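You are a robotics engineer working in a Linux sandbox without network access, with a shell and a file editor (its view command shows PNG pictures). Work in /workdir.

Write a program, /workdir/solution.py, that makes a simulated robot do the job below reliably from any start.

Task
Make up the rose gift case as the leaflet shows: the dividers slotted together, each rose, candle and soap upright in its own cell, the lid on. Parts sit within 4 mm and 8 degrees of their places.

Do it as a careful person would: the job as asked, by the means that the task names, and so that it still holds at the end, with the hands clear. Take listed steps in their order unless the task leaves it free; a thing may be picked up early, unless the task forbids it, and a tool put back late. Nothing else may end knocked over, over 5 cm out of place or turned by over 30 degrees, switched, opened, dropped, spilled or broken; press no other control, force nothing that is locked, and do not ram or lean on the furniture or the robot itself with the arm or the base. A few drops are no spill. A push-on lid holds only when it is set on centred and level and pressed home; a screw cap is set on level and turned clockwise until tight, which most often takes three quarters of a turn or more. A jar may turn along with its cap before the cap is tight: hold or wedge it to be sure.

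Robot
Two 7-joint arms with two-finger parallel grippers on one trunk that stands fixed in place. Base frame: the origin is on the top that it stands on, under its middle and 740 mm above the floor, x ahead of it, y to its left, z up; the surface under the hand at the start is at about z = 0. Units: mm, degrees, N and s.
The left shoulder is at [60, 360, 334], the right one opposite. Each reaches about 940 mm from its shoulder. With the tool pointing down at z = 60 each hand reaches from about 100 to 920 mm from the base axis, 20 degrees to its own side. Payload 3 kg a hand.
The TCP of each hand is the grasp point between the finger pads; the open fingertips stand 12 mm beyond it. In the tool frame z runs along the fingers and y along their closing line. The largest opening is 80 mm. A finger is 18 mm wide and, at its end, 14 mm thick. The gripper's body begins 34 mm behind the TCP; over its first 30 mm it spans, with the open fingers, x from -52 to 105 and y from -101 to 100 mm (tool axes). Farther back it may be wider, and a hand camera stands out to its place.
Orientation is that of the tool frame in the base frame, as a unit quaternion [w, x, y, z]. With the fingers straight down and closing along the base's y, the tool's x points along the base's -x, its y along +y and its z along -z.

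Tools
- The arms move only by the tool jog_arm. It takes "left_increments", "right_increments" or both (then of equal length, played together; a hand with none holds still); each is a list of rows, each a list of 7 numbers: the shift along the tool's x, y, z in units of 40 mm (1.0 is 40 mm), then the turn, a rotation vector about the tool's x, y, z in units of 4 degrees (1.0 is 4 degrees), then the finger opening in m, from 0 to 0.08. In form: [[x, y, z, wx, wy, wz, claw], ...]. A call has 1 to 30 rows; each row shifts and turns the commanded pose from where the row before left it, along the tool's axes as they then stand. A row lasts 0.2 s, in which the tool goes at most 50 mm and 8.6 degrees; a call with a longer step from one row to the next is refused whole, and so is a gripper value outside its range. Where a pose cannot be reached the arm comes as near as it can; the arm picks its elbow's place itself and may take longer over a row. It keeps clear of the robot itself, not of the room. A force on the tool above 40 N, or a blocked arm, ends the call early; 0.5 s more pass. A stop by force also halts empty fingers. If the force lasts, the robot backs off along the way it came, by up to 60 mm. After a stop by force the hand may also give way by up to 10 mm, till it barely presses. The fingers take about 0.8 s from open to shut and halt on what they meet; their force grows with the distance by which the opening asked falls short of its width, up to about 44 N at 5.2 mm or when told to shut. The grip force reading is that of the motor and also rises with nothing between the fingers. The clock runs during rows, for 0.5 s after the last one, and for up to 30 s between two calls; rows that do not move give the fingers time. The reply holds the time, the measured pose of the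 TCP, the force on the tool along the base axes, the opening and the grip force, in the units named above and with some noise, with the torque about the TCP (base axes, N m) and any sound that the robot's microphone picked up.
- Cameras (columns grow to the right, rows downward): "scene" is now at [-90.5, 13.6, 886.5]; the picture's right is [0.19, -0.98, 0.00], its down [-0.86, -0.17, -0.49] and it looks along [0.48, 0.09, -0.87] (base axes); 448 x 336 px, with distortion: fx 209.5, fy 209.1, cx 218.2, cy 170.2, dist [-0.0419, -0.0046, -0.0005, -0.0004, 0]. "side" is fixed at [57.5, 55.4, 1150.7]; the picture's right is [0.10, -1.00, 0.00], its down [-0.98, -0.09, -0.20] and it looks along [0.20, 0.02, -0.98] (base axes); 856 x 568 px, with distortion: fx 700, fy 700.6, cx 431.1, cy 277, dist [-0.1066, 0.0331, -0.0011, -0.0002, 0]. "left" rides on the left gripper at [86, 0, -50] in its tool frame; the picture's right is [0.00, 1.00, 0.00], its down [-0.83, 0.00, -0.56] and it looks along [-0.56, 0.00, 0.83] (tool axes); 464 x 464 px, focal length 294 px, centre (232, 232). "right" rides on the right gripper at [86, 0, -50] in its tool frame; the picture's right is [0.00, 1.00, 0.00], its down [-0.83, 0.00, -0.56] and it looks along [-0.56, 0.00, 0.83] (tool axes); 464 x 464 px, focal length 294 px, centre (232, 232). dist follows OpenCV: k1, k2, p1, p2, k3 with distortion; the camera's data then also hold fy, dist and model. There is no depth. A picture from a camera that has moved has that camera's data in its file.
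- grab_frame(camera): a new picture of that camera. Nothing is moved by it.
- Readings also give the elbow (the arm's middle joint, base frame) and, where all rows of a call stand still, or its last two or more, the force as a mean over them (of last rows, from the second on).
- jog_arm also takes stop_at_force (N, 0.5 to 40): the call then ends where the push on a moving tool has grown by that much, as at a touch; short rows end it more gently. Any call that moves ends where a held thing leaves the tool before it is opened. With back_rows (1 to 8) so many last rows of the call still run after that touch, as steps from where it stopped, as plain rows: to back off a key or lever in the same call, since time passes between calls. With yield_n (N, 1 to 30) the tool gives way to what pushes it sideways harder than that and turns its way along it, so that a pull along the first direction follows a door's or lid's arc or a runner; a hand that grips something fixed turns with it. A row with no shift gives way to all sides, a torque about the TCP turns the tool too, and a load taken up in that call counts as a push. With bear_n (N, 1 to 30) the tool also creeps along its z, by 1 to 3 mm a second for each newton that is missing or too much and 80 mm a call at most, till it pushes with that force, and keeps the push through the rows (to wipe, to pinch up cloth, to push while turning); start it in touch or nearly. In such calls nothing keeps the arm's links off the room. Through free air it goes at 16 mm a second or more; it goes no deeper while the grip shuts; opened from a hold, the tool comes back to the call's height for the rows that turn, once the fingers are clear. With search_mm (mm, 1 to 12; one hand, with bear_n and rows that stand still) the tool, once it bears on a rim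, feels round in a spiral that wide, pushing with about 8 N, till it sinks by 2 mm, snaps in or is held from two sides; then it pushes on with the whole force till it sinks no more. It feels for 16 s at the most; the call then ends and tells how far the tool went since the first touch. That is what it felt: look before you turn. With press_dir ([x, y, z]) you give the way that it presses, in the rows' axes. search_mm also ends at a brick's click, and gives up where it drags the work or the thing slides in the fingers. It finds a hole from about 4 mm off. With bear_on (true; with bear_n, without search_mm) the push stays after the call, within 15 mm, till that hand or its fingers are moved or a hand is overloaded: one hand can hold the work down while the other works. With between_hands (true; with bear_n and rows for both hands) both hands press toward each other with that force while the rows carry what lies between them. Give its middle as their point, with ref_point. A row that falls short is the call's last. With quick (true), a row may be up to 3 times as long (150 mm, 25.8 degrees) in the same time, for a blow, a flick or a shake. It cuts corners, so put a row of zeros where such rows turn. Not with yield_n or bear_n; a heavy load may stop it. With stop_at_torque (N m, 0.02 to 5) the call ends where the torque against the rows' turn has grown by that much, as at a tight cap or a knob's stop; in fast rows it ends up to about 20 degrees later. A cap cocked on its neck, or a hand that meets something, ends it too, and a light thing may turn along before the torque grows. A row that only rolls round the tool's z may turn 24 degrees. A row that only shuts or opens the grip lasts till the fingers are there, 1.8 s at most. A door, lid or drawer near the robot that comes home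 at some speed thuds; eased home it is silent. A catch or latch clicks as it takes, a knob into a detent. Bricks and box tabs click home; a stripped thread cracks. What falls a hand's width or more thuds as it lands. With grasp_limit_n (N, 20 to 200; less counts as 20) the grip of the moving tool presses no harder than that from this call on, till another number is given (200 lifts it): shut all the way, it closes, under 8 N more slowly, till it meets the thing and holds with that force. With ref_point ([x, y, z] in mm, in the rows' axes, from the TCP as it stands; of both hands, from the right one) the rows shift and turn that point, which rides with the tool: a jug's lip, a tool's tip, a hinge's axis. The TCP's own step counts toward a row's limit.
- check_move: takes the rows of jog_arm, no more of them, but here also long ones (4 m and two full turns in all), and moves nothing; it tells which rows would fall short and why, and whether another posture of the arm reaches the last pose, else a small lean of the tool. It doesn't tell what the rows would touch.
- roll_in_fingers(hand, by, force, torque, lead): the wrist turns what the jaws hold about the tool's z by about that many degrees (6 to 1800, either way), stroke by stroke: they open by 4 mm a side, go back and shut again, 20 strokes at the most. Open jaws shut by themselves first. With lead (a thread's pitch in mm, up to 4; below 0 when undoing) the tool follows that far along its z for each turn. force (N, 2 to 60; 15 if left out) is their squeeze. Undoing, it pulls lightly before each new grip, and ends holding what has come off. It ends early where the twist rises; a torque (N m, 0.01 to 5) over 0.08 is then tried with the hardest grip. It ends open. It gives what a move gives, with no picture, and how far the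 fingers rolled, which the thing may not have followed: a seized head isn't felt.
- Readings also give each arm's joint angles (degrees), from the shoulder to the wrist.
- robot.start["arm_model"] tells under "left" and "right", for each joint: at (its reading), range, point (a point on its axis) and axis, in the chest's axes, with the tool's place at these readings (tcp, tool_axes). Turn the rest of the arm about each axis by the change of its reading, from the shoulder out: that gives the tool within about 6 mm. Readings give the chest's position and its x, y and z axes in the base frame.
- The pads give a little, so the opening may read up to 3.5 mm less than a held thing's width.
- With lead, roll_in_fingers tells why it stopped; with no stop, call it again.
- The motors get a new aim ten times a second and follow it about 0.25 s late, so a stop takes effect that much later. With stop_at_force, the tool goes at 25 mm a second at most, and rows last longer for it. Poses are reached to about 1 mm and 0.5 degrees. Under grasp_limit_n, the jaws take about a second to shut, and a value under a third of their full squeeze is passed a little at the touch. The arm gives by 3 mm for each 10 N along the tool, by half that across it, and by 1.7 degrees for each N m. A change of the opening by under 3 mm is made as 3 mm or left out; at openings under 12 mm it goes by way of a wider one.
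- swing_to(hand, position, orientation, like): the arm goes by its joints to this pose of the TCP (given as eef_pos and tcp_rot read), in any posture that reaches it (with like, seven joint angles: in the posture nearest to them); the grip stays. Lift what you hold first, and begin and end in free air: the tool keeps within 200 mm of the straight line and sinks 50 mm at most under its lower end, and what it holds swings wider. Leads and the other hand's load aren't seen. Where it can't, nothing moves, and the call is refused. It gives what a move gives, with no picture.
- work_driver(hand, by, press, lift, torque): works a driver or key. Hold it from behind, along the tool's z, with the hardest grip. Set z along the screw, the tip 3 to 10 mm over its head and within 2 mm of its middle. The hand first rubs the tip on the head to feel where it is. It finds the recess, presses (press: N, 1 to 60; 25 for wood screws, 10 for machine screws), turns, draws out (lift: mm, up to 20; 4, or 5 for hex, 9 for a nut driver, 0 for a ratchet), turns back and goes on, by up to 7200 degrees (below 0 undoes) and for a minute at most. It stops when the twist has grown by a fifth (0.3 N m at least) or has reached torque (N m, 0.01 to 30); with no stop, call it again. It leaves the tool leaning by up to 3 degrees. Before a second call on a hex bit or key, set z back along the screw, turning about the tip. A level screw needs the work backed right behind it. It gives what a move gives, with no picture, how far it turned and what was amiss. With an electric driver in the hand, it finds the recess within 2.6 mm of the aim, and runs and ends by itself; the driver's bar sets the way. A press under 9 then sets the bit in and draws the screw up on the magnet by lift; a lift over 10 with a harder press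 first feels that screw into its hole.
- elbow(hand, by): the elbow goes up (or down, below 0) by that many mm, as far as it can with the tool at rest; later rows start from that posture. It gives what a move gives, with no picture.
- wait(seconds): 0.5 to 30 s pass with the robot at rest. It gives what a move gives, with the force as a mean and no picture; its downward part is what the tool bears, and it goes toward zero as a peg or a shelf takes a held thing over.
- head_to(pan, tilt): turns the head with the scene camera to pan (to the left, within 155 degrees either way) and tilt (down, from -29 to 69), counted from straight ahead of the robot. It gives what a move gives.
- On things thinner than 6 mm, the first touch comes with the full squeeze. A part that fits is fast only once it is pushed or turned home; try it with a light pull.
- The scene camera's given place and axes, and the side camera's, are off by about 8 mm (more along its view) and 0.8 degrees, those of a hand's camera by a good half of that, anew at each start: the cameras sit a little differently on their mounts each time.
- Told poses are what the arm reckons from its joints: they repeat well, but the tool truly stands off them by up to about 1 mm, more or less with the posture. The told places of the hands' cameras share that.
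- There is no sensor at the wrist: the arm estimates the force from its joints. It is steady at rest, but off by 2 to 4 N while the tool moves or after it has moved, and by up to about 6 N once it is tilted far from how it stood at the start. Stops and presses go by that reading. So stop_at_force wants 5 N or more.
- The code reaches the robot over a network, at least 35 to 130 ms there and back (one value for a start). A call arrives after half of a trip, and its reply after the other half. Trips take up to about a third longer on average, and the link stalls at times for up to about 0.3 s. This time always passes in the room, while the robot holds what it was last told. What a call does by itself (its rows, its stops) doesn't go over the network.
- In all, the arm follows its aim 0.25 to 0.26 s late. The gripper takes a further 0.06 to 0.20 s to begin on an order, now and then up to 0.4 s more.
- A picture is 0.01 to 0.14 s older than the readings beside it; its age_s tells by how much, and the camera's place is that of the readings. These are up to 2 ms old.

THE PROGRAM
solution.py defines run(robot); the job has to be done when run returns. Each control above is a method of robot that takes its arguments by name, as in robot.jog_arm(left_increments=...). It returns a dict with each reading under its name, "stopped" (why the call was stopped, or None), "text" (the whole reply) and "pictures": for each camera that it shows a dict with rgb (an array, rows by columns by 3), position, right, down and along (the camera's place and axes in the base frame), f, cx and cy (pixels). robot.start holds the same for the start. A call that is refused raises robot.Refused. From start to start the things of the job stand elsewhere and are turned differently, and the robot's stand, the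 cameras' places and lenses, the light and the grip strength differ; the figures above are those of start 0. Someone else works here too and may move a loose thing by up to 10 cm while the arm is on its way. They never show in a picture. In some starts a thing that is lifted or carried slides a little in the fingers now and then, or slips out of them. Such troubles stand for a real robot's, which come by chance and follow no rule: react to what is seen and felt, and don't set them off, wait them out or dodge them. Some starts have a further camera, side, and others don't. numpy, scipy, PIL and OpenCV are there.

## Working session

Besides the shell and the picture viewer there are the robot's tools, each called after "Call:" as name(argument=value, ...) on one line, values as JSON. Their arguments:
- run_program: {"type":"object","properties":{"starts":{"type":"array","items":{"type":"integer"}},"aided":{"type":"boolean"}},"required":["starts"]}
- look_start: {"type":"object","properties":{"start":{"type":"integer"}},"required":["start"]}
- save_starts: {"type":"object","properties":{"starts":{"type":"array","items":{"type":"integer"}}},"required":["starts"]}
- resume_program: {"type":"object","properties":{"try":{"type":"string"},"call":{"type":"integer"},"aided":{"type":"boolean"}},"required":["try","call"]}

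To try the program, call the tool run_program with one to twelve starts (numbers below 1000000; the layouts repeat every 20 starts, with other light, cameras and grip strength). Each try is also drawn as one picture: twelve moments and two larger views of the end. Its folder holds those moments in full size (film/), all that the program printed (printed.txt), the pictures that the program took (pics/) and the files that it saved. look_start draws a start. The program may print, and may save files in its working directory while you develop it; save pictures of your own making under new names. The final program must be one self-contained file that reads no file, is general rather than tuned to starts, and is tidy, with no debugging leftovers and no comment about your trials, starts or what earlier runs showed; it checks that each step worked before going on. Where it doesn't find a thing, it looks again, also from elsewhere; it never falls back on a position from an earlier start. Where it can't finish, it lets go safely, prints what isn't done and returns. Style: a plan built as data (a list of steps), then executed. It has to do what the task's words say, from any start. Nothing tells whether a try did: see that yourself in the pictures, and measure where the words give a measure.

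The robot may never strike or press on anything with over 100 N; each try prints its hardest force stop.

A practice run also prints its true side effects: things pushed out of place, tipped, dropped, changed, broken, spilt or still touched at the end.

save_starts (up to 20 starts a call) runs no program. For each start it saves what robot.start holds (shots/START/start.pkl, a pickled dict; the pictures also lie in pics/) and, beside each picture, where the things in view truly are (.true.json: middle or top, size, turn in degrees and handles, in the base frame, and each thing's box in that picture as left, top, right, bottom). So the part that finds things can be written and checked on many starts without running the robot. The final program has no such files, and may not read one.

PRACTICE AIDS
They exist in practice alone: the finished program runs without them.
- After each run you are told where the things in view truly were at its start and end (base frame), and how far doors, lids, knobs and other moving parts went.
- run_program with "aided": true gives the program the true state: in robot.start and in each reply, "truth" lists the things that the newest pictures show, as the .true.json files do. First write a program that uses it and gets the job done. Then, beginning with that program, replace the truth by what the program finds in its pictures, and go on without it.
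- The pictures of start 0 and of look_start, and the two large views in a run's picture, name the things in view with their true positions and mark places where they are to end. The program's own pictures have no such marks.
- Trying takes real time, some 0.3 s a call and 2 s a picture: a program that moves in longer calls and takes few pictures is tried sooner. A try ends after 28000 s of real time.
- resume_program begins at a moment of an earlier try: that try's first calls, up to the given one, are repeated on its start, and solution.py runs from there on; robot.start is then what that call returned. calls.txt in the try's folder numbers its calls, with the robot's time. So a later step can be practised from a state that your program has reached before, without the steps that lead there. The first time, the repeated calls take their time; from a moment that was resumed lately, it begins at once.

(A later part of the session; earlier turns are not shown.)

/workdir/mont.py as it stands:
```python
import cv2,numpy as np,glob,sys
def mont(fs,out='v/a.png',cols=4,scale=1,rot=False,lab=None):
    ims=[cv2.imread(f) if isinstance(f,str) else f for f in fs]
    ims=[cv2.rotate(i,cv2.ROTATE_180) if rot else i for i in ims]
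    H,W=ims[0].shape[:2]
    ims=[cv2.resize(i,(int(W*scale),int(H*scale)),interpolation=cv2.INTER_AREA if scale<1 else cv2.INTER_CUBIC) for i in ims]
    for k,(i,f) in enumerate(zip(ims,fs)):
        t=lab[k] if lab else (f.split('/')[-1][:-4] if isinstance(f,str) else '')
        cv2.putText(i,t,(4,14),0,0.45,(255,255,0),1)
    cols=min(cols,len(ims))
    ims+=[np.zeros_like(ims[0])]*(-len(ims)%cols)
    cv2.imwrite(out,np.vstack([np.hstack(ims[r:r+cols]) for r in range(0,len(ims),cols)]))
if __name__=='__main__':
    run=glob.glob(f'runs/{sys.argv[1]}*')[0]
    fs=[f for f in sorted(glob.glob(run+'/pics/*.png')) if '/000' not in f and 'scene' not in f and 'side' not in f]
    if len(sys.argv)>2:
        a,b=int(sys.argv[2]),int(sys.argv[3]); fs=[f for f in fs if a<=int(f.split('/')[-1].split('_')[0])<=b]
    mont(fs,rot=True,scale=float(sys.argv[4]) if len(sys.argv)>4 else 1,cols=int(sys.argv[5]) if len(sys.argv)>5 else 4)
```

Call:
run_program(starts=[0,1,2,4,5,9,10,11,14,15,17,18], aided=true)

```text
start 0: the program ran to its end; ended at 98 s after 84 calls; force stops 0; side effects: none; picture: runs/006_start0/film.png
truly, at the start (base frame, mm): gift case middle [346.0, 92.0, 16.0], turned 98.0 degrees; long divider middle [228.0, 427.0, 21.0], turned -93.0 degrees; short divider middle [209.0, -179.0, 21.0], turned -96.0 degrees; long divider middle [268.0, 424.0, 21.0], turned -93.0 degrees; short divider middle [248.0, -184.0, 21.0], turned -96.0 degrees; votive candle middle [316.0, -112.0, 28.0], turned -96.0 degrees; votive candle middle [308.0, -190.0, 28.0], turned -96.0 degrees; rose bloom middle [285.0, -278.0, 29.0], turned -172.0 degrees; rose bloom middle [384.0, -99.0, 29.0], turned 162.0 degrees; rose bloom middle [410.0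, -184.0, 29.0], turned 94.0 degrees; rose bloom middle [385.0, -310.0, 29.0], turned 15.0 degrees; round soap middle [457.0, -111.0, 27.0], turned -83.0 degrees; round soap middle [478.0, -176.0, 27.0], turned -25.0 degrees; rose bloom middle [510.0, -308.0, 18.0], turned 123.0 degrees; clear case lid middle [444.0, 492.0, 47.0], turned -118.0 degrees; gift case leaflet middle [635.0, 113.0, 133.0], turned -92.0 degrees
truly, at the end (base frame, mm): gift case middle [346.0, 92.0, 16.0], turned 98.0 degrees; long divider middle [228.0, 427.0, 21.0], turned -93.0 degrees; short divider middle [209.0, -179.0, 21.0], turned -96.0 degrees; long divider middle [268.0, 424.0, 21.0], turned -93.0 degrees; short divider middle [248.0, -184.0, 21.0], turned -96.0 degrees; votive candle middle [316.0, -112.0, 28.0], turned -96.0 degrees; votive candle middle [308.0, -190.0, 28.0], turned -96.0 degrees; rose bloom middle [285.0, -278.0, 29.0], turned -172.0 degrees; rose bloom middle [384.0, -99.0, 29.0], turned 162.0 degrees; rose bloom middle [410.0, -184.0, 29.0], turned 94.0 degrees; rose bloom middle [385.0, -310.0, 29.0], turned 15.0 degrees; round soap middle [457.0, -111.0, 27.0], turned -83.0 degrees; round soap middle [478.0, -176.0, 27.0], turned -25.0 degrees; rose bloom middle [510.0, -308.0, 18.0], turned 123.0 degrees; clear case lid middle [444.0, 492.0, 47.0], turned -118.0 degrees; gift case parts board middle [358.0, 419.0, 9.0], turned -93.0 degrees

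start 1: the program crashed; ended at 100 s after 83 calls; force stops 0; side effects: pressed on left wall with the arm or base; picture: runs/006_start1/film.png
truly, at the start (base frame, mm): gift case middle [378.0, 69.0, 16.0], turned -89.0 degrees; long divider middle [216.0, 367.0, 21.0], turned -78.0 degrees; short divider middle [227.0, -233.0, 21.0], turned -90.0 degrees; long divider middle [256.0, 375.0, 21.0], turned -78.0 degrees; short divider middle [267.0, -232.0, 21.0], turned -90.0 degrees; votive candle middle [327.0, -154.0, 28.0], turned -90.0 degrees; votive candle middle [327.0, -232.0, 28.0], turned -90.0 degrees; rose bloom middle [322.0, -293.0, 29.0], turned 83.0 degrees; rose bloom middle [538.0, -321.0, 18.0], turned 89.0 degrees; rose bloom middle [478.0, -211.0, 29.0], turned -105.0 degrees; rose bloom middle [281.0, -71.0, 18.0], turned 1.0 degrees; round soap middle [469.0, -100.0, 24.0], turned 111.0 degrees; round soap middle [401.0, -288.0, 27.0], turned -1.0 degrees; rose bloom middle [436.0, -385.0, 18.0], turned 178.0 degrees; clear case lid middle [405.0, 388.0, 48.0], turned -76.0 degrees; gift case leaflet middle [633.0, 10.0, 133.0], turned -89.0 degrees
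truly, at the end (base frame, mm): gift case middle [378.0, 69.0, 16.0], turned -89.0 degrees; long divider middle [216.0, 367.0, 21.0], turned -78.0 degrees; short divider middle [227.0, -233.0, 21.0], turned -90.0 degrees; long divider middle [256.0, 375.0, 21.0], turned -78.0 degrees; short divider middle [267.0, -232.0, 21.0], turned -90.0 degrees; votive candle middle [327.0, -154.0, 28.0], turned -90.0 degrees; votive candle middle [327.0, -232.0, 28.0], turned -90.0 degrees; rose bloom middle [322.0, -293.0, 29.0], turned 83.0 degrees; rose bloom middle [538.0, -321.0, 18.0], turned 89.0 degrees; rose bloom middle [478.0, -211.0, 29.0], turned -105.0 degrees; rose bloom middle [281.0, -71.0, 18.0], turned 1.0 degrees; round soap middle [469.0, -100.0, 24.0], turned 111.0 degrees; round soap middle [401.0, -288.0, 27.0], turned -1.0 degrees; rose bloom middle [436.0, -385.0, 18.0], turned 178.0 degrees; clear case lid middle [405.0, 388.0, 48.0], turned -76.0 degrees; gift case trimmings board middle [357.0, -232.0, 9.0], turned -90.0 degrees
Traceback (most recent call last):
  File "solution.py", line 591, in run
    rest(a)
    ~~~~^^^
  File "solution.py", line 571, in rest
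    def rest(a): a.reach([pose((300,a.side*560,330),pointing_down(a.side*40))],cl)
                 ~~~~~~~^^^^^^^^^^^^^^^^^^^^^^^^^^^^^^^^^^^^^^^^^^^^^^^^^^^^^^^^^^
  File "solution.py", line 515, in reach
    self.swing(stops)
    ~~~~~~~~~~^^^^^^^
  File "solution.py", line 443, in swing
    self.swing_once(line[last])
    ~~~~~~~~~~~~~~~^^^^^^^^^^^^
  File "solution.py", line 462, in swing_once
    raise Stopped(f'the {self.name} arm stopped: {reply["stopped"]}')
<run_path>.Stopped: the right arm stopped: stopped (right hand): the arm was blocked (forearm on something outside); the commanded pose is now the measured one

start 2: the program ran to its end; ended at 95 s after 83 calls; force stops 0; side effects: none; picture: runs/006_start2/film.png
truly, at the start (base frame, mm): gift case middle [382.0, -26.0, 16.0], turned -170.0 degrees; long divider middle [206.0, 270.0, 21.0], turned -84.0 degrees; short divider middle [230.0, -330.0, 21.0], turned -90.0 degrees; long divider middle [246.0, 274.0, 21.0], turned -84.0 degrees; short divider middle [270.0, -330.0, 21.0], turned -90.0 degrees; votive candle middle [319.0, -194.0, 24.0], turned -40.0 degrees; votive candle middle [339.0, -316.0, 28.0], turned -77.0 degrees; rose bloom middle [278.0, -479.0, 18.0], turned -180.0 degrees; rose bloom middle [403.0, -252.0, 29.0], turned -90.0 degrees; rose bloom middle [403.0, -330.0, 29.0], turned -90.0 degrees; rose bloom middle [403.0, -408.0, 29.0], turned -90.0 degrees; round soap middle [485.0, -262.0, 27.0], turned -136.0 degrees; round soap middle [476.0, -330.0, 27.0], turned -90.0 degrees; rose bloom middle [492.0, -406.0, 29.0], turned 134.0 degrees; clear case lid middle [366.0, 339.0, 48.0], turned -79.0 degrees; gift case leaflet middle [627.0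, -5.0, 133.0], turned -91.0 degrees
truly, at the end (base frame, mm): gift case middle [382.0, -26.0, 16.0], turned -170.0 degrees; long divider middle [206.0, 270.0, 21.0], turned -84.0 degrees; short divider middle [230.0, -330.0, 21.0], turned -90.0 degrees; long divider middle [246.0, 274.0, 21.0], turned -84.0 degrees; short divider middle [270.0, -330.0, 21.0], turned -90.0 degrees; votive candle middle [319.0, -194.0, 24.0], turned -40.0 degrees; votive candle middle [339.0, -316.0, 28.0], turned -77.0 degrees; rose bloom middle [278.0, -479.0, 18.0], turned -180.0 degrees; rose bloom middle [403.0, -252.0, 29.0], turned -90.0 degrees; rose bloom middle [403.0, -330.0, 29.0], turned -90.0 degrees; rose bloom middle [403.0, -408.0, 29.0], turned -90.0 degrees; round soap middle [485.0, -262.0, 27.0], turned -136.0 degrees; round soap middle [476.0, -330.0, 27.0], turned -90.0 degrees; rose bloom middle [492.0, -406.0, 29.0], turned 134.0 degrees; clear case lid middle [366.0, 339.0, 48.0], turned -79.0 degrees; gift case trimmings board middle [360.0, -330.0, 9.0], turned -90.0 degrees

start 4: the program ran to its end; ended at 94 s after 79 calls; force stops 0; side effects: none; picture: runs/006_start4/film.png
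truly, at the start (base frame, mm): gift case middle [352.0, -18.0, 16.0], turned 163.0 degrees; long divider middle [206.0, 342.0, 21.0], turned -99.0 degrees; short divider middle [224.0, -329.0, 21.0], turned -87.0 degrees; long divider middle [246.0, 336.0, 21.0], turned -99.0 degrees; short divider middle [264.0, -327.0, 21.0], turned -87.0 degrees; votive candle middle [291.0, -193.0, 25.0], turned -172.0 degrees; votive candle middle [371.0, -258.0, 28.0], turned -83.0 degrees; rose bloom middle [310.0, -356.0, 29.0], turned 31.0 degrees; rose bloom middle [354.0, -204.0, 29.0], turned 3.0 degrees; rose bloom middle [302.0, -269.0, 29.0], turned -10.0 degrees; rose bloom middle [382.0, -395.0, 29.0], turned -87.0 degrees; round soap middle [453.0, -246.0, 27.0], turned -170.0 degrees; round soap middle [524.0, -410.0, 23.0], turned 20.0 degrees; rose bloom middle [450.0, -422.0, 29.0], turned -120.0 degrees; clear case lid middle [384.0, 315.0, 48.0], turned -99.0 degrees; gift case leaflet middle [623.0, -38.0, 133.0], turned -90.0 degrees
truly, at the end (base frame, mm): gift case middle [352.0, -18.0, 16.0], turned 163.0 degrees; long divider middle [206.0, 342.0, 21.0], turned -99.0 degrees; short divider middle [224.0, -329.0, 21.0], turned -87.0 degrees; long divider middle [246.0, 336.0, 21.0], turned -99.0 degrees; short divider middle [264.0, -327.0, 21.0], turned -87.0 degrees; votive candle middle [291.0, -193.0, 25.0], turned -172.0 degrees; votive candle middle [371.0, -258.0, 28.0], turned -83.0 degrees; rose bloom middle [310.0, -356.0, 29.0], turned 31.0 degrees; rose bloom middle [354.0, -204.0, 29.0], turned 3.0 degrees; rose bloom middle [302.0, -269.0, 29.0], turned -10.0 degrees; rose bloom middle [382.0, -395.0, 29.0], turned -87.0 degrees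; round soap middle [453.0, -246.0, 27.0], turned -170.0 degrees; round soap middle [524.0, -410.0, 23.0], turned 20.0 degrees; rose bloom middle [450.0, -422.0, 29.0], turned -120.0 degrees; clear case lid middle [384.0, 315.0, 48.0], turned -99.0 degrees; gift case parts board middle [335.0, 322.0, 9.0], turned -99.0 degrees

start 5: the program ran to its end; ended at 100 s after 86 calls; force stops 0; side effects: none; picture: runs/006_start5/film.png
truly, at the start (base frame, mm): gift case middle [356.0, -122.0, 16.0], turned 144.0 degrees; long divider middle [207.0, 239.0, 21.0], turned -97.0 degrees; short divider middle [230.0, -430.0, 21.0], turned -90.0 degrees; long divider middle [246.0, 234.0, 21.0], turned -97.0 degrees; short divider middle [270.0, -430.0, 21.0], turned -90.0 degrees; votive candle middle [330.0, -352.0, 28.0], turned -90.0 degrees; votive candle middle [333.0, -417.0, 28.0], turned 11.0 degrees; rose bloom middle [393.0, -534.0, 29.0], turned -40.0 degrees; rose bloom middle [403.0, -352.0, 29.0], turned -90.0 degrees; rose bloom middle [421.0, -408.0, 29.0], turned 89.0 degrees; rose bloom middle [480.0, -590.0, 18.0], turned -176.0 degrees; round soap middle [486.0, -365.0, 27.0], turned 88.0 degrees; round soap middle [476.0, -430.0, 27.0], turned -90.0 degrees; rose bloom middle [482.0, -489.0, 29.0], turned 18.0 degrees; clear case lid middle [387.0, 258.0, 48.0], turned 163.0 degrees; gift case leaflet middle [629.0, -166.0, 133.0], turned -91.0 degrees
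truly, at the end (base frame, mm): gift case middle [356.0, -122.0, 16.0], turned 144.0 degrees; long divider middle [207.0, 239.0, 21.0], turned -97.0 degrees; short divider middle [230.0, -430.0, 21.0], turned -90.0 degrees; long divider middle [246.0, 234.0, 21.0], turned -97.0 degrees; short divider middle [270.0, -430.0, 21.0], turned -90.0 degrees; votive candle middle [330.0, -352.0, 28.0], turned -90.0 degrees; votive candle middle [333.0, -417.0, 28.0], turned 11.0 degrees; rose bloom middle [393.0, -534.0, 29.0], turned -40.0 degrees; rose bloom middle [403.0, -352.0, 29.0], turned -90.0 degrees; rose bloom middle [421.0, -408.0, 29.0], turned 89.0 degrees; rose bloom middle [480.0, -590.0, 18.0], turned -176.0 degrees; round soap middle [486.0, -365.0, 27.0], turned 88.0 degrees; round soap middle [476.0, -430.0, 27.0], turned -90.0 degrees; rose bloom middle [482.0, -489.0, 29.0], turned 18.0 degrees; clear case lid middle [387.0, 258.0, 48.0], turned 163.0 degrees; gift case trimmings board middle [360.0, -430.0, 9.0], turned -90.0 degrees

start 9: the program ran to its end; ended at 96 s after 78 calls; force stops 0; side effects: none; picture: runs/006_start9/film.png
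truly, at the start (base frame, mm): gift case middle [312.0, 38.0, 16.0], turned 82.0 degrees; long divider middle [184.0, 298.0, 21.0], turned -88.0 degrees; short divider middle [180.0, -280.0, 21.0], turned -90.0 degrees; long divider middle [224.0, 299.0, 21.0], turned -88.0 degrees; short divider middle [220.0, -280.0, 21.0], turned -90.0 degrees; votive candle middle [231.0, -145.0, 24.0], turned -150.0 degrees; votive candle middle [260.0, -261.0, 28.0], turned -95.0 degrees; rose bloom middle [282.0, -391.0, 29.0], turned 11.0 degrees; rose bloom middle [347.0, -218.0, 29.0], turned 151.0 degrees; rose bloom middle [342.0, -325.0, 29.0], turned -149.0 degrees; rose bloom middle [397.0, -398.0, 29.0], turned -113.0 degrees; round soap middle [438.0, -144.0, 23.0], turned 134.0 degrees; round soap middle [449.0, -300.0, 27.0], turned 2.0 degrees; rose bloom middle [498.0, -419.0, 18.0], turned -113.0 degrees; clear case lid middle [386.0, 393.0, 46.0], turned -5.0 degrees; gift case leaflet middle [586.0, -4.0, 133.0], turned -91.0 degrees
truly, at the end (base frame, mm): gift case middle [312.0, 38.0, 16.0], turned 82.0 degrees; long divider middle [184.0, 298.0, 21.0], turned -88.0 degrees; short divider middle [180.0, -280.0, 21.0], turned -90.0 degrees; long divider middle [224.0, 299.0, 21.0], turned -88.0 degrees; short divider middle [220.0, -280.0, 21.0], turned -90.0 degrees; votive candle middle [231.0, -145.0, 24.0], turned -150.0 degrees; votive candle middle [260.0, -261.0, 28.0], turned -95.0 degrees; rose bloom middle [282.0, -391.0, 29.0], turned 11.0 degrees; rose bloom middle [347.0, -218.0, 29.0], turned 151.0 degrees; rose bloom middle [342.0, -325.0, 29.0], turned -149.0 degrees; rose bloom middle [397.0, -398.0, 29.0], turned -113.0 degrees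; round soap middle [438.0, -144.0, 23.0], turned 134.0 degrees; round soap middle [449.0, -300.0, 27.0], turned 2.0 degrees; rose bloom middle [498.0, -419.0, 18.0], turned -113.0 degrees; clear case lid middle [386.0, 393.0, 46.0], turned -5.0 degrees; gift case parts board middle [314.0, 302.0, 9.0], turned -88.0 degrees

start 10: the program ran to its end; ended at 103 s after 81 calls; force stops 0; side effects: none; picture: runs/006_start10/film.png
truly, at the start (base frame, mm): gift case middle [317.0, 53.0, 16.0], turned 90.0 degrees; long divider middle [233.0, 319.0, 21.0], turned -90.0 degrees; short divider middle [219.0, -229.0, 21.0], turned -89.0 degrees; long divider middle [273.0, 319.0, 21.0], turned -90.0 degrees; short divider middle [259.0, -229.0, 21.0], turned -89.0 degrees; votive candle middle [293.0, -71.0, 19.0], turned 179.0 degrees; votive candle middle [280.0, -362.0, 25.0], turned 10.0 degrees; rose bloom middle [313.0, -286.0, 29.0], turned 13.0 degrees; rose bloom middle [391.0, -149.0, 29.0], turned -89.0 degrees; rose bloom middle [392.0, -227.0, 29.0], turned -89.0 degrees; rose bloom middle [479.0, -315.0, 29.0], turned 87.0 degrees; round soap middle [464.0, -111.0, 27.0], turned 177.0 degrees; round soap middle [465.0, -206.0, 27.0], turned -125.0 degrees; rose bloom middle [309.0, -215.0, 29.0], turned 100.0 degrees; clear case lid middle [413.0, 318.0, 48.0], turned -90.0 degrees; gift case leaflet middle [640.0, 76.0, 133.0], turned -91.0 degrees
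truly, at the end (base frame, mm): gift case middle [317.0, 53.0, 16.0], turned 90.0 degrees; long divider middle [233.0, 319.0, 21.0], turned -90.0 degrees; short divider middle [219.0, -229.0, 21.0], turned -89.0 degrees; long divider middle [273.0, 319.0, 21.0], turned -90.0 degrees; short divider middle [259.0, -229.0, 21.0], turned -89.0 degrees; votive candle middle [293.0, -71.0, 19.0], turned 179.0 degrees; votive candle middle [280.0, -362.0, 25.0], turned 10.0 degrees; rose bloom middle [313.0, -286.0, 29.0], turned 13.0 degrees; rose bloom middle [391.0, -149.0, 29.0], turned -89.0 degrees; rose bloom middle [392.0, -227.0, 29.0], turned -89.0 degrees; rose bloom middle [479.0, -315.0, 29.0], turned 87.0 degrees; round soap middle [464.0, -111.0, 27.0], turned 177.0 degrees; round soap middle [465.0, -206.0, 27.0], turned -125.0 degrees; rose bloom middle [309.0, -215.0, 29.0], turned 100.0 degrees; clear case lid middle [413.0, 318.0, 48.0], turned -90.0 degrees; gift case parts board middle [363.0, 318.0, 9.0], turned -90.0 degrees

start 11: the program ran to its end; ended at 102 s after 81 calls; force stops 0; side effects: none; picture: runs/006_start11/film.png
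truly, at the start (base frame, mm): gift case middle [348.0, 11.0, 16.0], turned 114.0 degrees; long divider middle [199.0, 340.0, 21.0], turned -103.0 degrees; short divider middle [213.0, -287.0, 21.0], turned -89.0 degrees; long divider middle [239.0, 331.0, 21.0], turned -103.0 degrees; short divider middle [253.0, -287.0, 21.0], turned -89.0 degrees; votive candle middle [297.0, -185.0, 28.0], turned 128.0 degrees; votive candle middle [316.0, -303.0, 28.0], turned -14.0 degrees; rose bloom middle [325.0, -399.0, 29.0], turned 157.0 degrees; rose bloom middle [378.0, -180.0, 29.0], turned 89.0 degrees; rose bloom middle [409.0, -263.0, 29.0], turned 9.0 degrees; rose bloom middle [387.0, -363.0, 29.0], turned -89.0 degrees; round soap middle [458.0, -207.0, 27.0], turned -89.0 degrees; round soap middle [502.0, -282.0, 25.0], turned -108.0 degrees; rose bloom middle [460.0, -363.0, 29.0], turned -89.0 degrees; clear case lid middle [394.0, 379.0, 48.0], turned 91.0 degrees; gift case trimmings board middle [343.0, -286.0, 9.0], turned -89.0 degrees
truly, at the end (base frame, mm): gift case middle [348.0, 11.0, 16.0], turned 114.0 degrees; long divider middle [199.0, 340.0, 21.0], turned -103.0 degrees; short divider middle [213.0, -287.0, 21.0], turned -89.0 degrees; long divider middle [239.0, 331.0, 21.0], turned -103.0 degrees; short divider middle [253.0, -287.0, 21.0], turned -89.0 degrees; votive candle middle [297.0, -185.0, 28.0], turned 128.0 degrees; votive candle middle [316.0, -303.0, 28.0], turned -14.0 degrees; rose bloom middle [325.0, -399.0, 29.0], turned 157.0 degrees; rose bloom middle [378.0, -180.0, 29.0], turned 89.0 degrees; rose bloom middle [409.0, -263.0, 29.0], turned 9.0 degrees; rose bloom middle [387.0, -363.0, 29.0], turned -89.0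 degrees; round soap middle [458.0, -207.0, 27.0], turned -89.0 degrees; round soap middle [502.0, -282.0, 25.0], turned -108.0 degrees; rose bloom middle [460.0, -363.0, 29.0], turned -89.0 degrees; clear case lid middle [394.0, 379.0, 48.0], turned 91.0 degrees; gift case parts board middle [326.0, 312.0, 9.0], turned -103.0 degrees

start 14: the program ran to its end; ended at 98 s after 77 calls; force stops 0; side effects: none; picture: runs/006_start14/film.png
truly, at the start (base frame, mm): gift case middle [388.0, 103.0, 16.0], turned -15.0 degrees; long divider middle [227.0, 374.0, 21.0], turned -82.0 degrees; short divider middle [218.0, -258.0, 21.0], turned -74.0 degrees; long divider middle [267.0, 380.0, 21.0], turned -82.0 degrees; short divider middle [256.0, -247.0, 21.0], turned -74.0 degrees; votive candle middle [292.0, -155.0, 28.0], turned -74.0 degrees; votive candle middle [343.0, -257.0, 28.0], turned -13.0 degrees; rose bloom middle [334.0, -386.0, 18.0], turned 158.0 degrees; rose bloom middle [345.0, -106.0, 29.0], turned -97.0 degrees; rose bloom middle [409.0, -242.0, 29.0], turned 95.0 degrees; rose bloom middle [408.0, -320.0, 29.0], turned -3.0 degrees; round soap middle [432.0, -114.0, 27.0], turned -74.0 degrees; round soap middle [454.0, -189.0, 27.0], turned -74.0 degrees; rose bloom middle [502.0, -243.0, 29.0], turned -84.0 degrees; clear case lid middle [488.0, 456.0, 46.0], turned -81.0 degrees; gift case leaflet middle [635.0, 55.0, 133.0], turned -90.0 degrees
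truly, at the end (base frame, mm): gift case middle [388.0, 103.0, 16.0], turned -15.0 degrees; long divider middle [227.0, 374.0, 21.0], turned -82.0 degrees; short divider middle [218.0, -258.0, 21.0], turned -74.0 degrees; long divider middle [267.0, 380.0, 21.0], turned -82.0 degrees; short divider middle [256.0, -247.0, 21.0], turned -74.0 degrees; votive candle middle [292.0, -155.0, 28.0], turned -74.0 degrees; votive candle middle [343.0, -257.0, 28.0], turned -13.0 degrees; rose bloom middle [334.0, -386.0, 18.0], turned 158.0 degrees; rose bloom middle [345.0, -106.0, 29.0], turned -97.0 degrees; rose bloom middle [409.0, -242.0, 29.0], turned 95.0 degrees; rose bloom middle [408.0, -320.0, 29.0], turned -3.0 degrees; round soap middle [432.0, -114.0, 27.0], turned -74.0 degrees; round soap middle [454.0, -189.0, 27.0], turned -74.0 degrees; rose bloom middle [502.0, -243.0, 29.0], turned -84.0 degrees; clear case lid middle [488.0, 456.0, 46.0], turned -81.0 degrees; gift case parts board middle [356.0, 392.0, 9.0], turned -82.0 degrees

start 15: the program ran to its end; ended at 102 s after 81 calls; force stops 0; side effects: none; picture: runs/006_start15/film.png
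truly, at the start (base frame, mm): gift case middle [321.0, 4.0, 16.0], turned 5.0 degrees; long divider middle [199.0, 275.0, 21.0], turned -90.0 degrees; short divider middle [216.0, -359.0, 21.0], turned -91.0 degrees; long divider middle [239.0, 275.0, 21.0], turned -90.0 degrees; short divider middle [256.0, -360.0, 21.0], turned -91.0 degrees; votive candle middle [325.0, -246.0, 28.0], turned -121.0 degrees; votive candle middle [316.0, -361.0, 28.0], turned -91.0 degrees; rose bloom middle [325.0, -437.0, 29.0], turned 82.0 degrees; rose bloom middle [387.0, -254.0, 29.0], turned 14.0 degrees; rose bloom middle [389.0, -363.0, 29.0], turned -91.0 degrees; rose bloom middle [387.0, -441.0, 29.0], turned -91.0 degrees; round soap middle [470.0, -248.0, 27.0], turned -71.0 degrees; round soap middle [462.0, -364.0, 27.0], turned -91.0 degrees; rose bloom middle [460.0, -442.0, 29.0], turned -91.0 degrees; clear case lid middle [403.0, 359.0, 47.0], turned 151.0 degrees; gift case leaflet middle [622.0, -74.0, 133.0], turned -91.0 degrees
truly, at the end (base frame, mm): gift case middle [321.0, 4.0, 16.0], turned 5.0 degrees; long divider middle [199.0, 275.0, 21.0], turned -90.0 degrees; short divider middle [216.0, -359.0, 21.0], turned -91.0 degrees; long divider middle [239.0, 275.0, 21.0], turned -90.0 degrees; short divider middle [256.0, -360.0, 21.0], turned -91.0 degrees; votive candle middle [325.0, -246.0, 28.0], turned -121.0 degrees; votive candle middle [316.0, -361.0, 28.0], turned -91.0 degrees; rose bloom middle [325.0, -437.0, 29.0], turned 82.0 degrees; rose bloom middle [387.0, -254.0, 29.0], turned 14.0 degrees; rose bloom middle [389.0, -363.0, 29.0], turned -91.0 degrees; rose bloom middle [387.0, -441.0, 29.0], turned -91.0 degrees; round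 soap middle [470.0, -248.0, 27.0], turned -71.0 degrees; round soap middle [462.0, -364.0, 27.0], turned -91.0 degrees; rose bloom middle [460.0, -442.0, 29.0], turned -91.0 degrees; clear case lid middle [403.0, 359.0, 47.0], turned 151.0 degrees; gift case trimmings board middle [346.0, -362.0, 9.0], turned -91.0 degrees

start 17: the program crashed; ended at 102 s after 82 calls; force stops 0; side effects: pressed on left wall with the arm or base; picture: runs/006_start17/film.png
truly, at the start (base frame, mm): gift case middle [376.0, 53.0, 16.0], turned -83.0 degrees; long divider middle [214.0, 305.0, 21.0], turned -74.0 degrees; short divider middle [230.0, -230.0, 21.0], turned -90.0 degrees; long divider middle [252.0, 316.0, 21.0], turned -74.0 degrees; short divider middle [270.0, -230.0, 21.0], turned -90.0 degrees; votive candle middle [419.0, -94.0, 24.0], turned 6.0 degrees; votive candle middle [330.0, -230.0, 28.0], turned -90.0 degrees; rose bloom middle [341.0, -332.0, 29.0], turned -37.0 degrees; rose bloom middle [403.0, -152.0, 29.0], turned -90.0 degrees; rose bloom middle [403.0, -230.0, 29.0], turned -90.0 degrees; rose bloom middle [488.0, -294.0, 29.0], turned -179.0 degrees; round soap middle [492.0, -141.0, 27.0], turned 120.0 degrees; round soap middle [497.0, -221.0, 27.0], turned -118.0 degrees; rose bloom middle [470.0, -383.0, 18.0], turned -1.0 degrees; clear case lid middle [387.0, 354.0, 48.0], turned -74.0 degrees; gift case leaflet middle [633.0, 45.0, 133.0], turned -90.0 degrees
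truly, at the end (base frame, mm): gift case middle [376.0, 53.0, 16.0], turned -83.0 degrees; long divider middle [214.0, 305.0, 21.0], turned -74.0 degrees; short divider middle [230.0, -230.0, 21.0], turned -90.0 degrees; long divider middle [252.0, 316.0, 21.0], turned -74.0 degrees; short divider middle [270.0, -230.0, 21.0], turned -90.0 degrees; votive candle middle [419.0, -94.0, 24.0], turned 6.0 degrees; votive candle middle [330.0, -230.0, 28.0], turned -90.0 degrees; rose bloom middle [341.0, -332.0, 29.0], turned -37.0 degrees; rose bloom middle [403.0, -152.0, 29.0], turned -90.0 degrees; rose bloom middle [403.0, -230.0, 29.0], turned -90.0 degrees; rose bloom middle [488.0, -294.0, 29.0], turned -179.0 degrees; round soap middle [492.0, -141.0, 27.0], turned 120.0 degrees; round soap middle [497.0, -221.0, 27.0], turned -118.0 degrees; rose bloom middle [470.0, -383.0, 18.0], turned -1.0 degrees; clear case lid middle [387.0, 354.0, 48.0], turned -74.0 degrees; gift case trimmings board middle [360.0, -230.0, 9.0], turned -90.0 degrees
Traceback (most recent call last):
  File "solution.py", line 591, in run
    rest(a)
    ~~~~^^^
  File "solution.py", line 571, in rest
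    def rest(a): a.reach([pose((300,a.side*560,330),pointing_down(a.side*40))],cl)
                 ~~~~~~~^^^^^^^^^^^^^^^^^^^^^^^^^^^^^^^^^^^^^^^^^^^^^^^^^^^^^^^^^^
  File "solution.py", line 515, in reach
    self.swing(stops)
    ~~~~~~~~~~^^^^^^^
  File "solution.py", line 443, in swing
    self.swing_once(line[last])
    ~~~~~~~~~~~~~~~^^^^^^^^^^^^
  File "solution.py", line 462, in swing_once
    raise Stopped(f'the {self.name} arm stopped: {reply["stopped"]}')
<run_path>.Stopped: the right arm stopped: stopped (right hand): the arm was blocked (forearm on something outside); the commanded pose is now the measured one

start 18: the program ran to its end; ended at 131 s after 96 calls; force stops 0; side effects: none; picture: runs/006_start18/film.png
truly, at the start (base frame, mm): gift case middle [259.0, 66.0, 16.0], turned -158.0 degrees; long divider middle [219.0, 448.0, 21.0], turned -104.0 degrees; short divider middle [208.0, -219.0, 21.0], turned -95.0 degrees; long divider middle [258.0, 438.0, 21.0], turned -104.0 degrees; short divider middle [248.0, -222.0, 21.0], turned -95.0 degrees; votive candle middle [326.0, -132.0, 28.0], turned 3.0 degrees; votive candle middle [310.0, -209.0, 28.0], turned -5.0 degrees; rose bloom middle [289.0, -298.0, 29.0], turned -20.0 degrees; rose bloom middle [400.0, -75.0, 18.0], turned -9.0 degrees; rose bloom middle [380.0, -233.0, 29.0], turned -95.0 degrees; rose bloom middle [361.0, -388.0, 18.0], turned 171.0 degrees; round soap middle [471.0, -129.0, 27.0], turned 99.0 degrees; round soap middle [468.0, -243.0, 27.0], turned -76.0 degrees; rose bloom middle [447.0, -316.0, 29.0], turned -95.0 degrees; clear case lid middle [393.0, 403.0, 48.0], turned -104.0 degrees; gift case leaflet middle [622.0, 34.0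, 133.0], turned -90.0 degrees
truly, at the end (base frame, mm): gift case middle [259.0, 66.0, 16.0], turned -158.0 degrees; long divider middle [219.0, 448.0, 21.0], turned -104.0 degrees; short divider middle [208.0, -219.0, 21.0], turned -95.0 degrees; long divider middle [258.0, 438.0, 21.0], turned -104.0 degrees; short divider middle [248.0, -222.0, 21.0], turned -95.0 degrees; votive candle middle [326.0, -132.0, 28.0], turned 3.0 degrees; votive candle middle [310.0, -209.0, 28.0], turned -5.0 degrees; rose bloom middle [289.0, -298.0, 29.0], turned -20.0 degrees; rose bloom middle [400.0, -75.0, 18.0], turned -9.0 degrees; rose bloom middle [380.0, -233.0, 29.0], turned -95.0 degrees; rose bloom middle [361.0, -388.0, 18.0], turned 171.0 degrees; round soap middle [471.0, -129.0, 27.0], turned 99.0 degrees; round soap middle [468.0, -243.0, 27.0], turned -76.0 degrees; rose bloom middle [447.0, -316.0, 29.0], turned -95.0 degrees; clear case lid middle [393.0, 403.0, 48.0], turned -104.0 degrees; gift case parts board middle [345.0, 416.0, 9.0], turned -104.0 degrees
```

```bash
cd /workdir; grep -h "TROUBLE\|short\|REFUSED" runs/006*/log.txt | cut -c1-200; python3 dev_case.py $(ls runs | grep ^006) | cut -c1-230
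```

```text
  ## swing_to REFUSED it found no way there; nothing moved
TROUBLE divider the left arm cannot swing there: it found no way there; nothing moved
006_start0 left pose [346.77  92.2   97.57] [346.0, 92.0, 16.0] 98.0 lens [-0.39  4.04  1.   -0.06  0.65  0.25] bias,f,k [ 0.59 -0.1  -0.15]
    {'ia': 90.4, 'ib': 81.45, 'oa': 97.45, 'ob': 88.54, 'ga': 30.63, 'gb': 27.62, 'gw': 3.6, 'gd': 4.0, 'top': 32.25, 'floor': 6.96} [0.18, 0.15, 0.16, 0.16, 0.26, 0.19]
006_start0 right pose [347.36  92.87  97.53] [346.0, 92.0, 16.0] 98.0 lens [-0.27 -2.22 -2.72 -0.3   0.08 -0.41] bias,f,k [ 0.43 -0.05  0.22]
    {'ia': 90.14, 'ib': 81.29, 'oa': 97.27, 'ob': 88.45, 'ga': 30.56, 'gb': 27.62, 'gw': 3.51, 'gd': 3.99, 'top': 31.04, 'floor': 5.72} [0.23, 0.15, 0.19, 0.14, 0.25, 0.17]Traceback (most recent call last):
  File "/workdir/dev_case.py", line 42, in <module>
    D=pickle.load(open(f'runs/{r}/data.pkl','rb'));t=[t for t in D['truth'] if t['name']=='gift case'][0]
                  ~~~~^^^^^^^^^^^^^^^^^^^^^^^^^^^
FileNotFoundError: [Errno 2] No such file or directory: 'runs/006_start1/data.pkl'
```

```bash
cd /workdir; tail -n 4 runs/006_start1/log.txt runs/006_start17/log.txt | cut -c1-330; grep -B2 REFUSED runs/006*/log.txt | cut -c1-220; ls runs/006_start1/film; for s in 0 2 4 5 9 10 11 14 15 18; do python3 dev_case.py 006_start$s; done | cut -c1-230 | grep -v "^0" | cut -c1-140
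```

```text
==> runs/006_start1/log.txt <==
  ## swing_to right 87.3 [478.3, -93.9, 109.5] [24.4, 18.2, 7.8, 129.3, -2.7, 44.8, 4.2] [ 25.  18.   7. 129.  -2.  45.   4.] 
  ## swing_to right 90.5 [413.5, -281.2, 113.1] [13.6, 1.2, 0.0, 153.9, -6.5, 38.6, -10.6] [ 18.   1.  -5. 154.  -6.  39. -11.] 
  ## swing_to right 95.6 [246.8, -203.9, 168.2] [119.3, -65.2, -74.1, 162.8, -62.0, 98.7, 11.2] [117. -60. -72. 163. -60.  94.   9.] 
  ## swing_to right 100.1 [325.1, -284.1, 215.5] [89.3, -69.5, -66.6, 159.3, -57.3, 96.3, 23.1] [ 30. -80. -52. 153. -51.  97.  49.] stopped (right hand): the arm was blocked (forearm on something outside); the commanded pose is now the measured one

==> runs/006_start17/log.txt <==
  ## swing_to right 90.5 [502.5, -140.9, 112.7] [27.5, 16.7, -2.2, 131.1, 8.0, 42.7, 19.0] [ 27.  17.  -2. 131.   8.  43.  19.] 
  ## jog_arm right 93.3 [495.3, -220.7, 113.9] [23.7, 9.9, -5.9, 143.3, 4.5, 30.5, 13.8] 4 
  ## swing_to right 97.8 [249.7, -208.1, 169.0] [116.8, -71.9, -74.3, 164.1, -65.3, 101.6, 10.8] [115. -67. -73. 164. -63.  97.   9.] 
  ## swing_to right 102.0 [310.0, -264.5, 203.7] [96.0, -73.9, -68.9, 161.0, -61.3, 99.9, 19.7] [ 30. -80. -52. 153. -51.  97.  49.] stopped (right hand): the arm was blocked (forearm on something outside); the commanded pose is now the measured one
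runs/006_start2/log.txt-  ## swing_to left 28.5 [393.9, 339.4, 221.2] [16.2, -9.7, -13.4, 144.7, -0.4, 73.9, 3.6] [ 17. -10. -14. 145.  -1.  74.   4.] 
runs/006_start2/log.txt-  ## jog_arm left 31.6 [352.0, 347.2, 203.6] [16.7, -27.9, -12.8, 164.9, -13.6, 54.8, -14.9] 6 
runs/006_start2/log.txt:  ## swing_to REFUSED it found no way there; nothing moved
00_0s.png
01_12s.png
02_18s.png
03_30s.png
04_36s.png
05_47s.png
06_52s.png
07_63s.png
08_70s.png
09_83s.png
10_88s.png
11_100s.png
    {'ia': 90.4, 'ib': 81.45, 'oa': 97.45, 'ob': 88.54, 'ga': 30.63, 'gb': 27.62, 'gw': 3.6, 'gd': 4.0, 'top': 32.25, 'floor': 6.96} [0.18, 
    {'ia': 90.14, 'ib': 81.29, 'oa': 97.27, 'ob': 88.45, 'ga': 30.56, 'gb': 27.62, 'gw': 3.51, 'gd': 3.99, 'top': 31.04, 'floor': 5.72} [0.2
    {'ia': 90.23, 'ib': 81.25, 'oa': 97.77, 'ob': 88.59, 'ga': 30.65, 'gb': 27.58, 'gw': 3.45, 'gd': 3.99, 'top': 31.21, 'floor': 5.79} [0.2
    {'ia': 89.75, 'ib': 80.81, 'oa': 97.12, 'ob': 88.01, 'ga': 30.48, 'gb': 27.44, 'gw': 3.47, 'gd': 4.01, 'top': 31.0, 'floor': 5.68} [0.12
    {'ia': 90.84, 'ib': 81.91, 'oa': 97.64, 'ob': 88.68, 'ga': 30.75, 'gb': 27.75, 'gw': 3.74, 'gd': 4.02, 'top': 32.12, 'floor': 6.72} [0.5
    {'ia': 90.12, 'ib': 81.1, 'oa': 97.19, 'ob': 88.13, 'ga': 30.55, 'gb': 27.51, 'gw': 3.55, 'gd': 3.98, 'top': 30.28, 'floor': 4.98} [0.19
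    {'ia': 90.12, 'ib': 81.12, 'oa': 97.2, 'ob': 88.16, 'ga': 30.56, 'gb': 27.52, 'gw': 3.59, 'gd': 4.02, 'top': 31.4, 'floor': 5.95} [0.23,
    {'ia': 90.1, 'ib': 81.09, 'oa': 97.32, 'ob': 88.41, 'ga': 30.56, 'gb': 27.54, 'gw': 3.51, 'gd': 4.0, 'top': 31.32, 'floor': 5.84} [0.14,
    {'ia': 90.44, 'ib': 81.44, 'oa': 97.37, 'ob': 88.32, 'ga': 30.61, 'gb': 27.6, 'gw': 3.65, 'gd': 3.99, 'top': 31.87, 'floor': 6.5} [0.13,
    {'ia': 90.04, 'ib': 81.13, 'oa': 97.14, 'ob': 88.27, 'ga': 30.58, 'gb': 27.52, 'gw': 3.5, 'gd': 3.99, 'top': 30.73, 'floor': 5.32} [0.14
    {'ia': 90.45, 'ib': 81.43, 'oa': 97.43, 'ob': 88.41, 'ga': 30.62, 'gb': 27.59, 'gw': 3.65, 'gd': 3.99, 'top': 31.3, 'floor': 5.85} [0.15
    {'ia': 90.37, 'ib': 81.45, 'oa': 97.22, 'ob': 88.22, 'ga': 30.58, 'gb': 27.54, 'gw': 3.69, 'gd': 4.0, 'top': 30.72, 'floor': 5.65} [0.33
    {'ia': 90.53, 'ib': 81.55, 'oa': 97.12, 'ob': 88.13, 'ga': 30.59, 'gb': 27.59, 'gw': 3.79, 'gd': 3.98, 'top': 30.68, 'floor': 5.45} [0.1
    {'ia': 90.37, 'ib': 81.4, 'oa': 97.15, 'ob': 88.29, 'ga': 30.6, 'gb': 27.59, 'gw': 3.62, 'gd': 3.98, 'top': 29.99, 'floor': 4.54} [0.15,
    {'ia': 90.37, 'ib': 81.39, 'oa': 97.28, 'ob': 88.18, 'ga': 30.6, 'gb': 27.56, 'gw': 3.68, 'gd': 4.01, 'top': 31.27, 'floor': 5.92} [0.17
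    {'ia': 89.89, 'ib': 80.95, 'oa': 97.0, 'ob': 87.99, 'ga': 30.48, 'gb': 27.46, 'gw': 3.55, 'gd': 3.97, 'top': 30.18, 'floor': 4.8} [0.12,
    {'ia': 90.23, 'ib': 81.26, 'oa': 97.34, 'ob': 88.39, 'ga': 30.58, 'gb': 27.55, 'gw': 3.57, 'gd': 4.0, 'top': 31.76, 'floor': 6.21} [0.2,
    {'ia': 90.33, 'ib': 81.35, 'oa': 97.32, 'ob': 88.31, 'ga': 30.62, 'gb': 27.57, 'gw': 3.57, 'gd': 3.99, 'top': 30.9, 'floor': 5.67} [0.15
    {'ia': 90.62, 'ib': 81.64, 'oa': 97.36, 'ob': 88.18, 'ga': 30.64, 'gb': 27.59, 'gw': 3.75, 'gd': 3.98, 'top': 32.03, 'floor': 6.68} [0.1
    {'ia': 89.59, 'ib': 80.6, 'oa': 97.67, 'ob': 88.49, 'ga': 30.47, 'gb': 27.48, 'gw': 3.15, 'gd': 3.92, 'top': 29.51, 'floor': 4.41} [0.36
```

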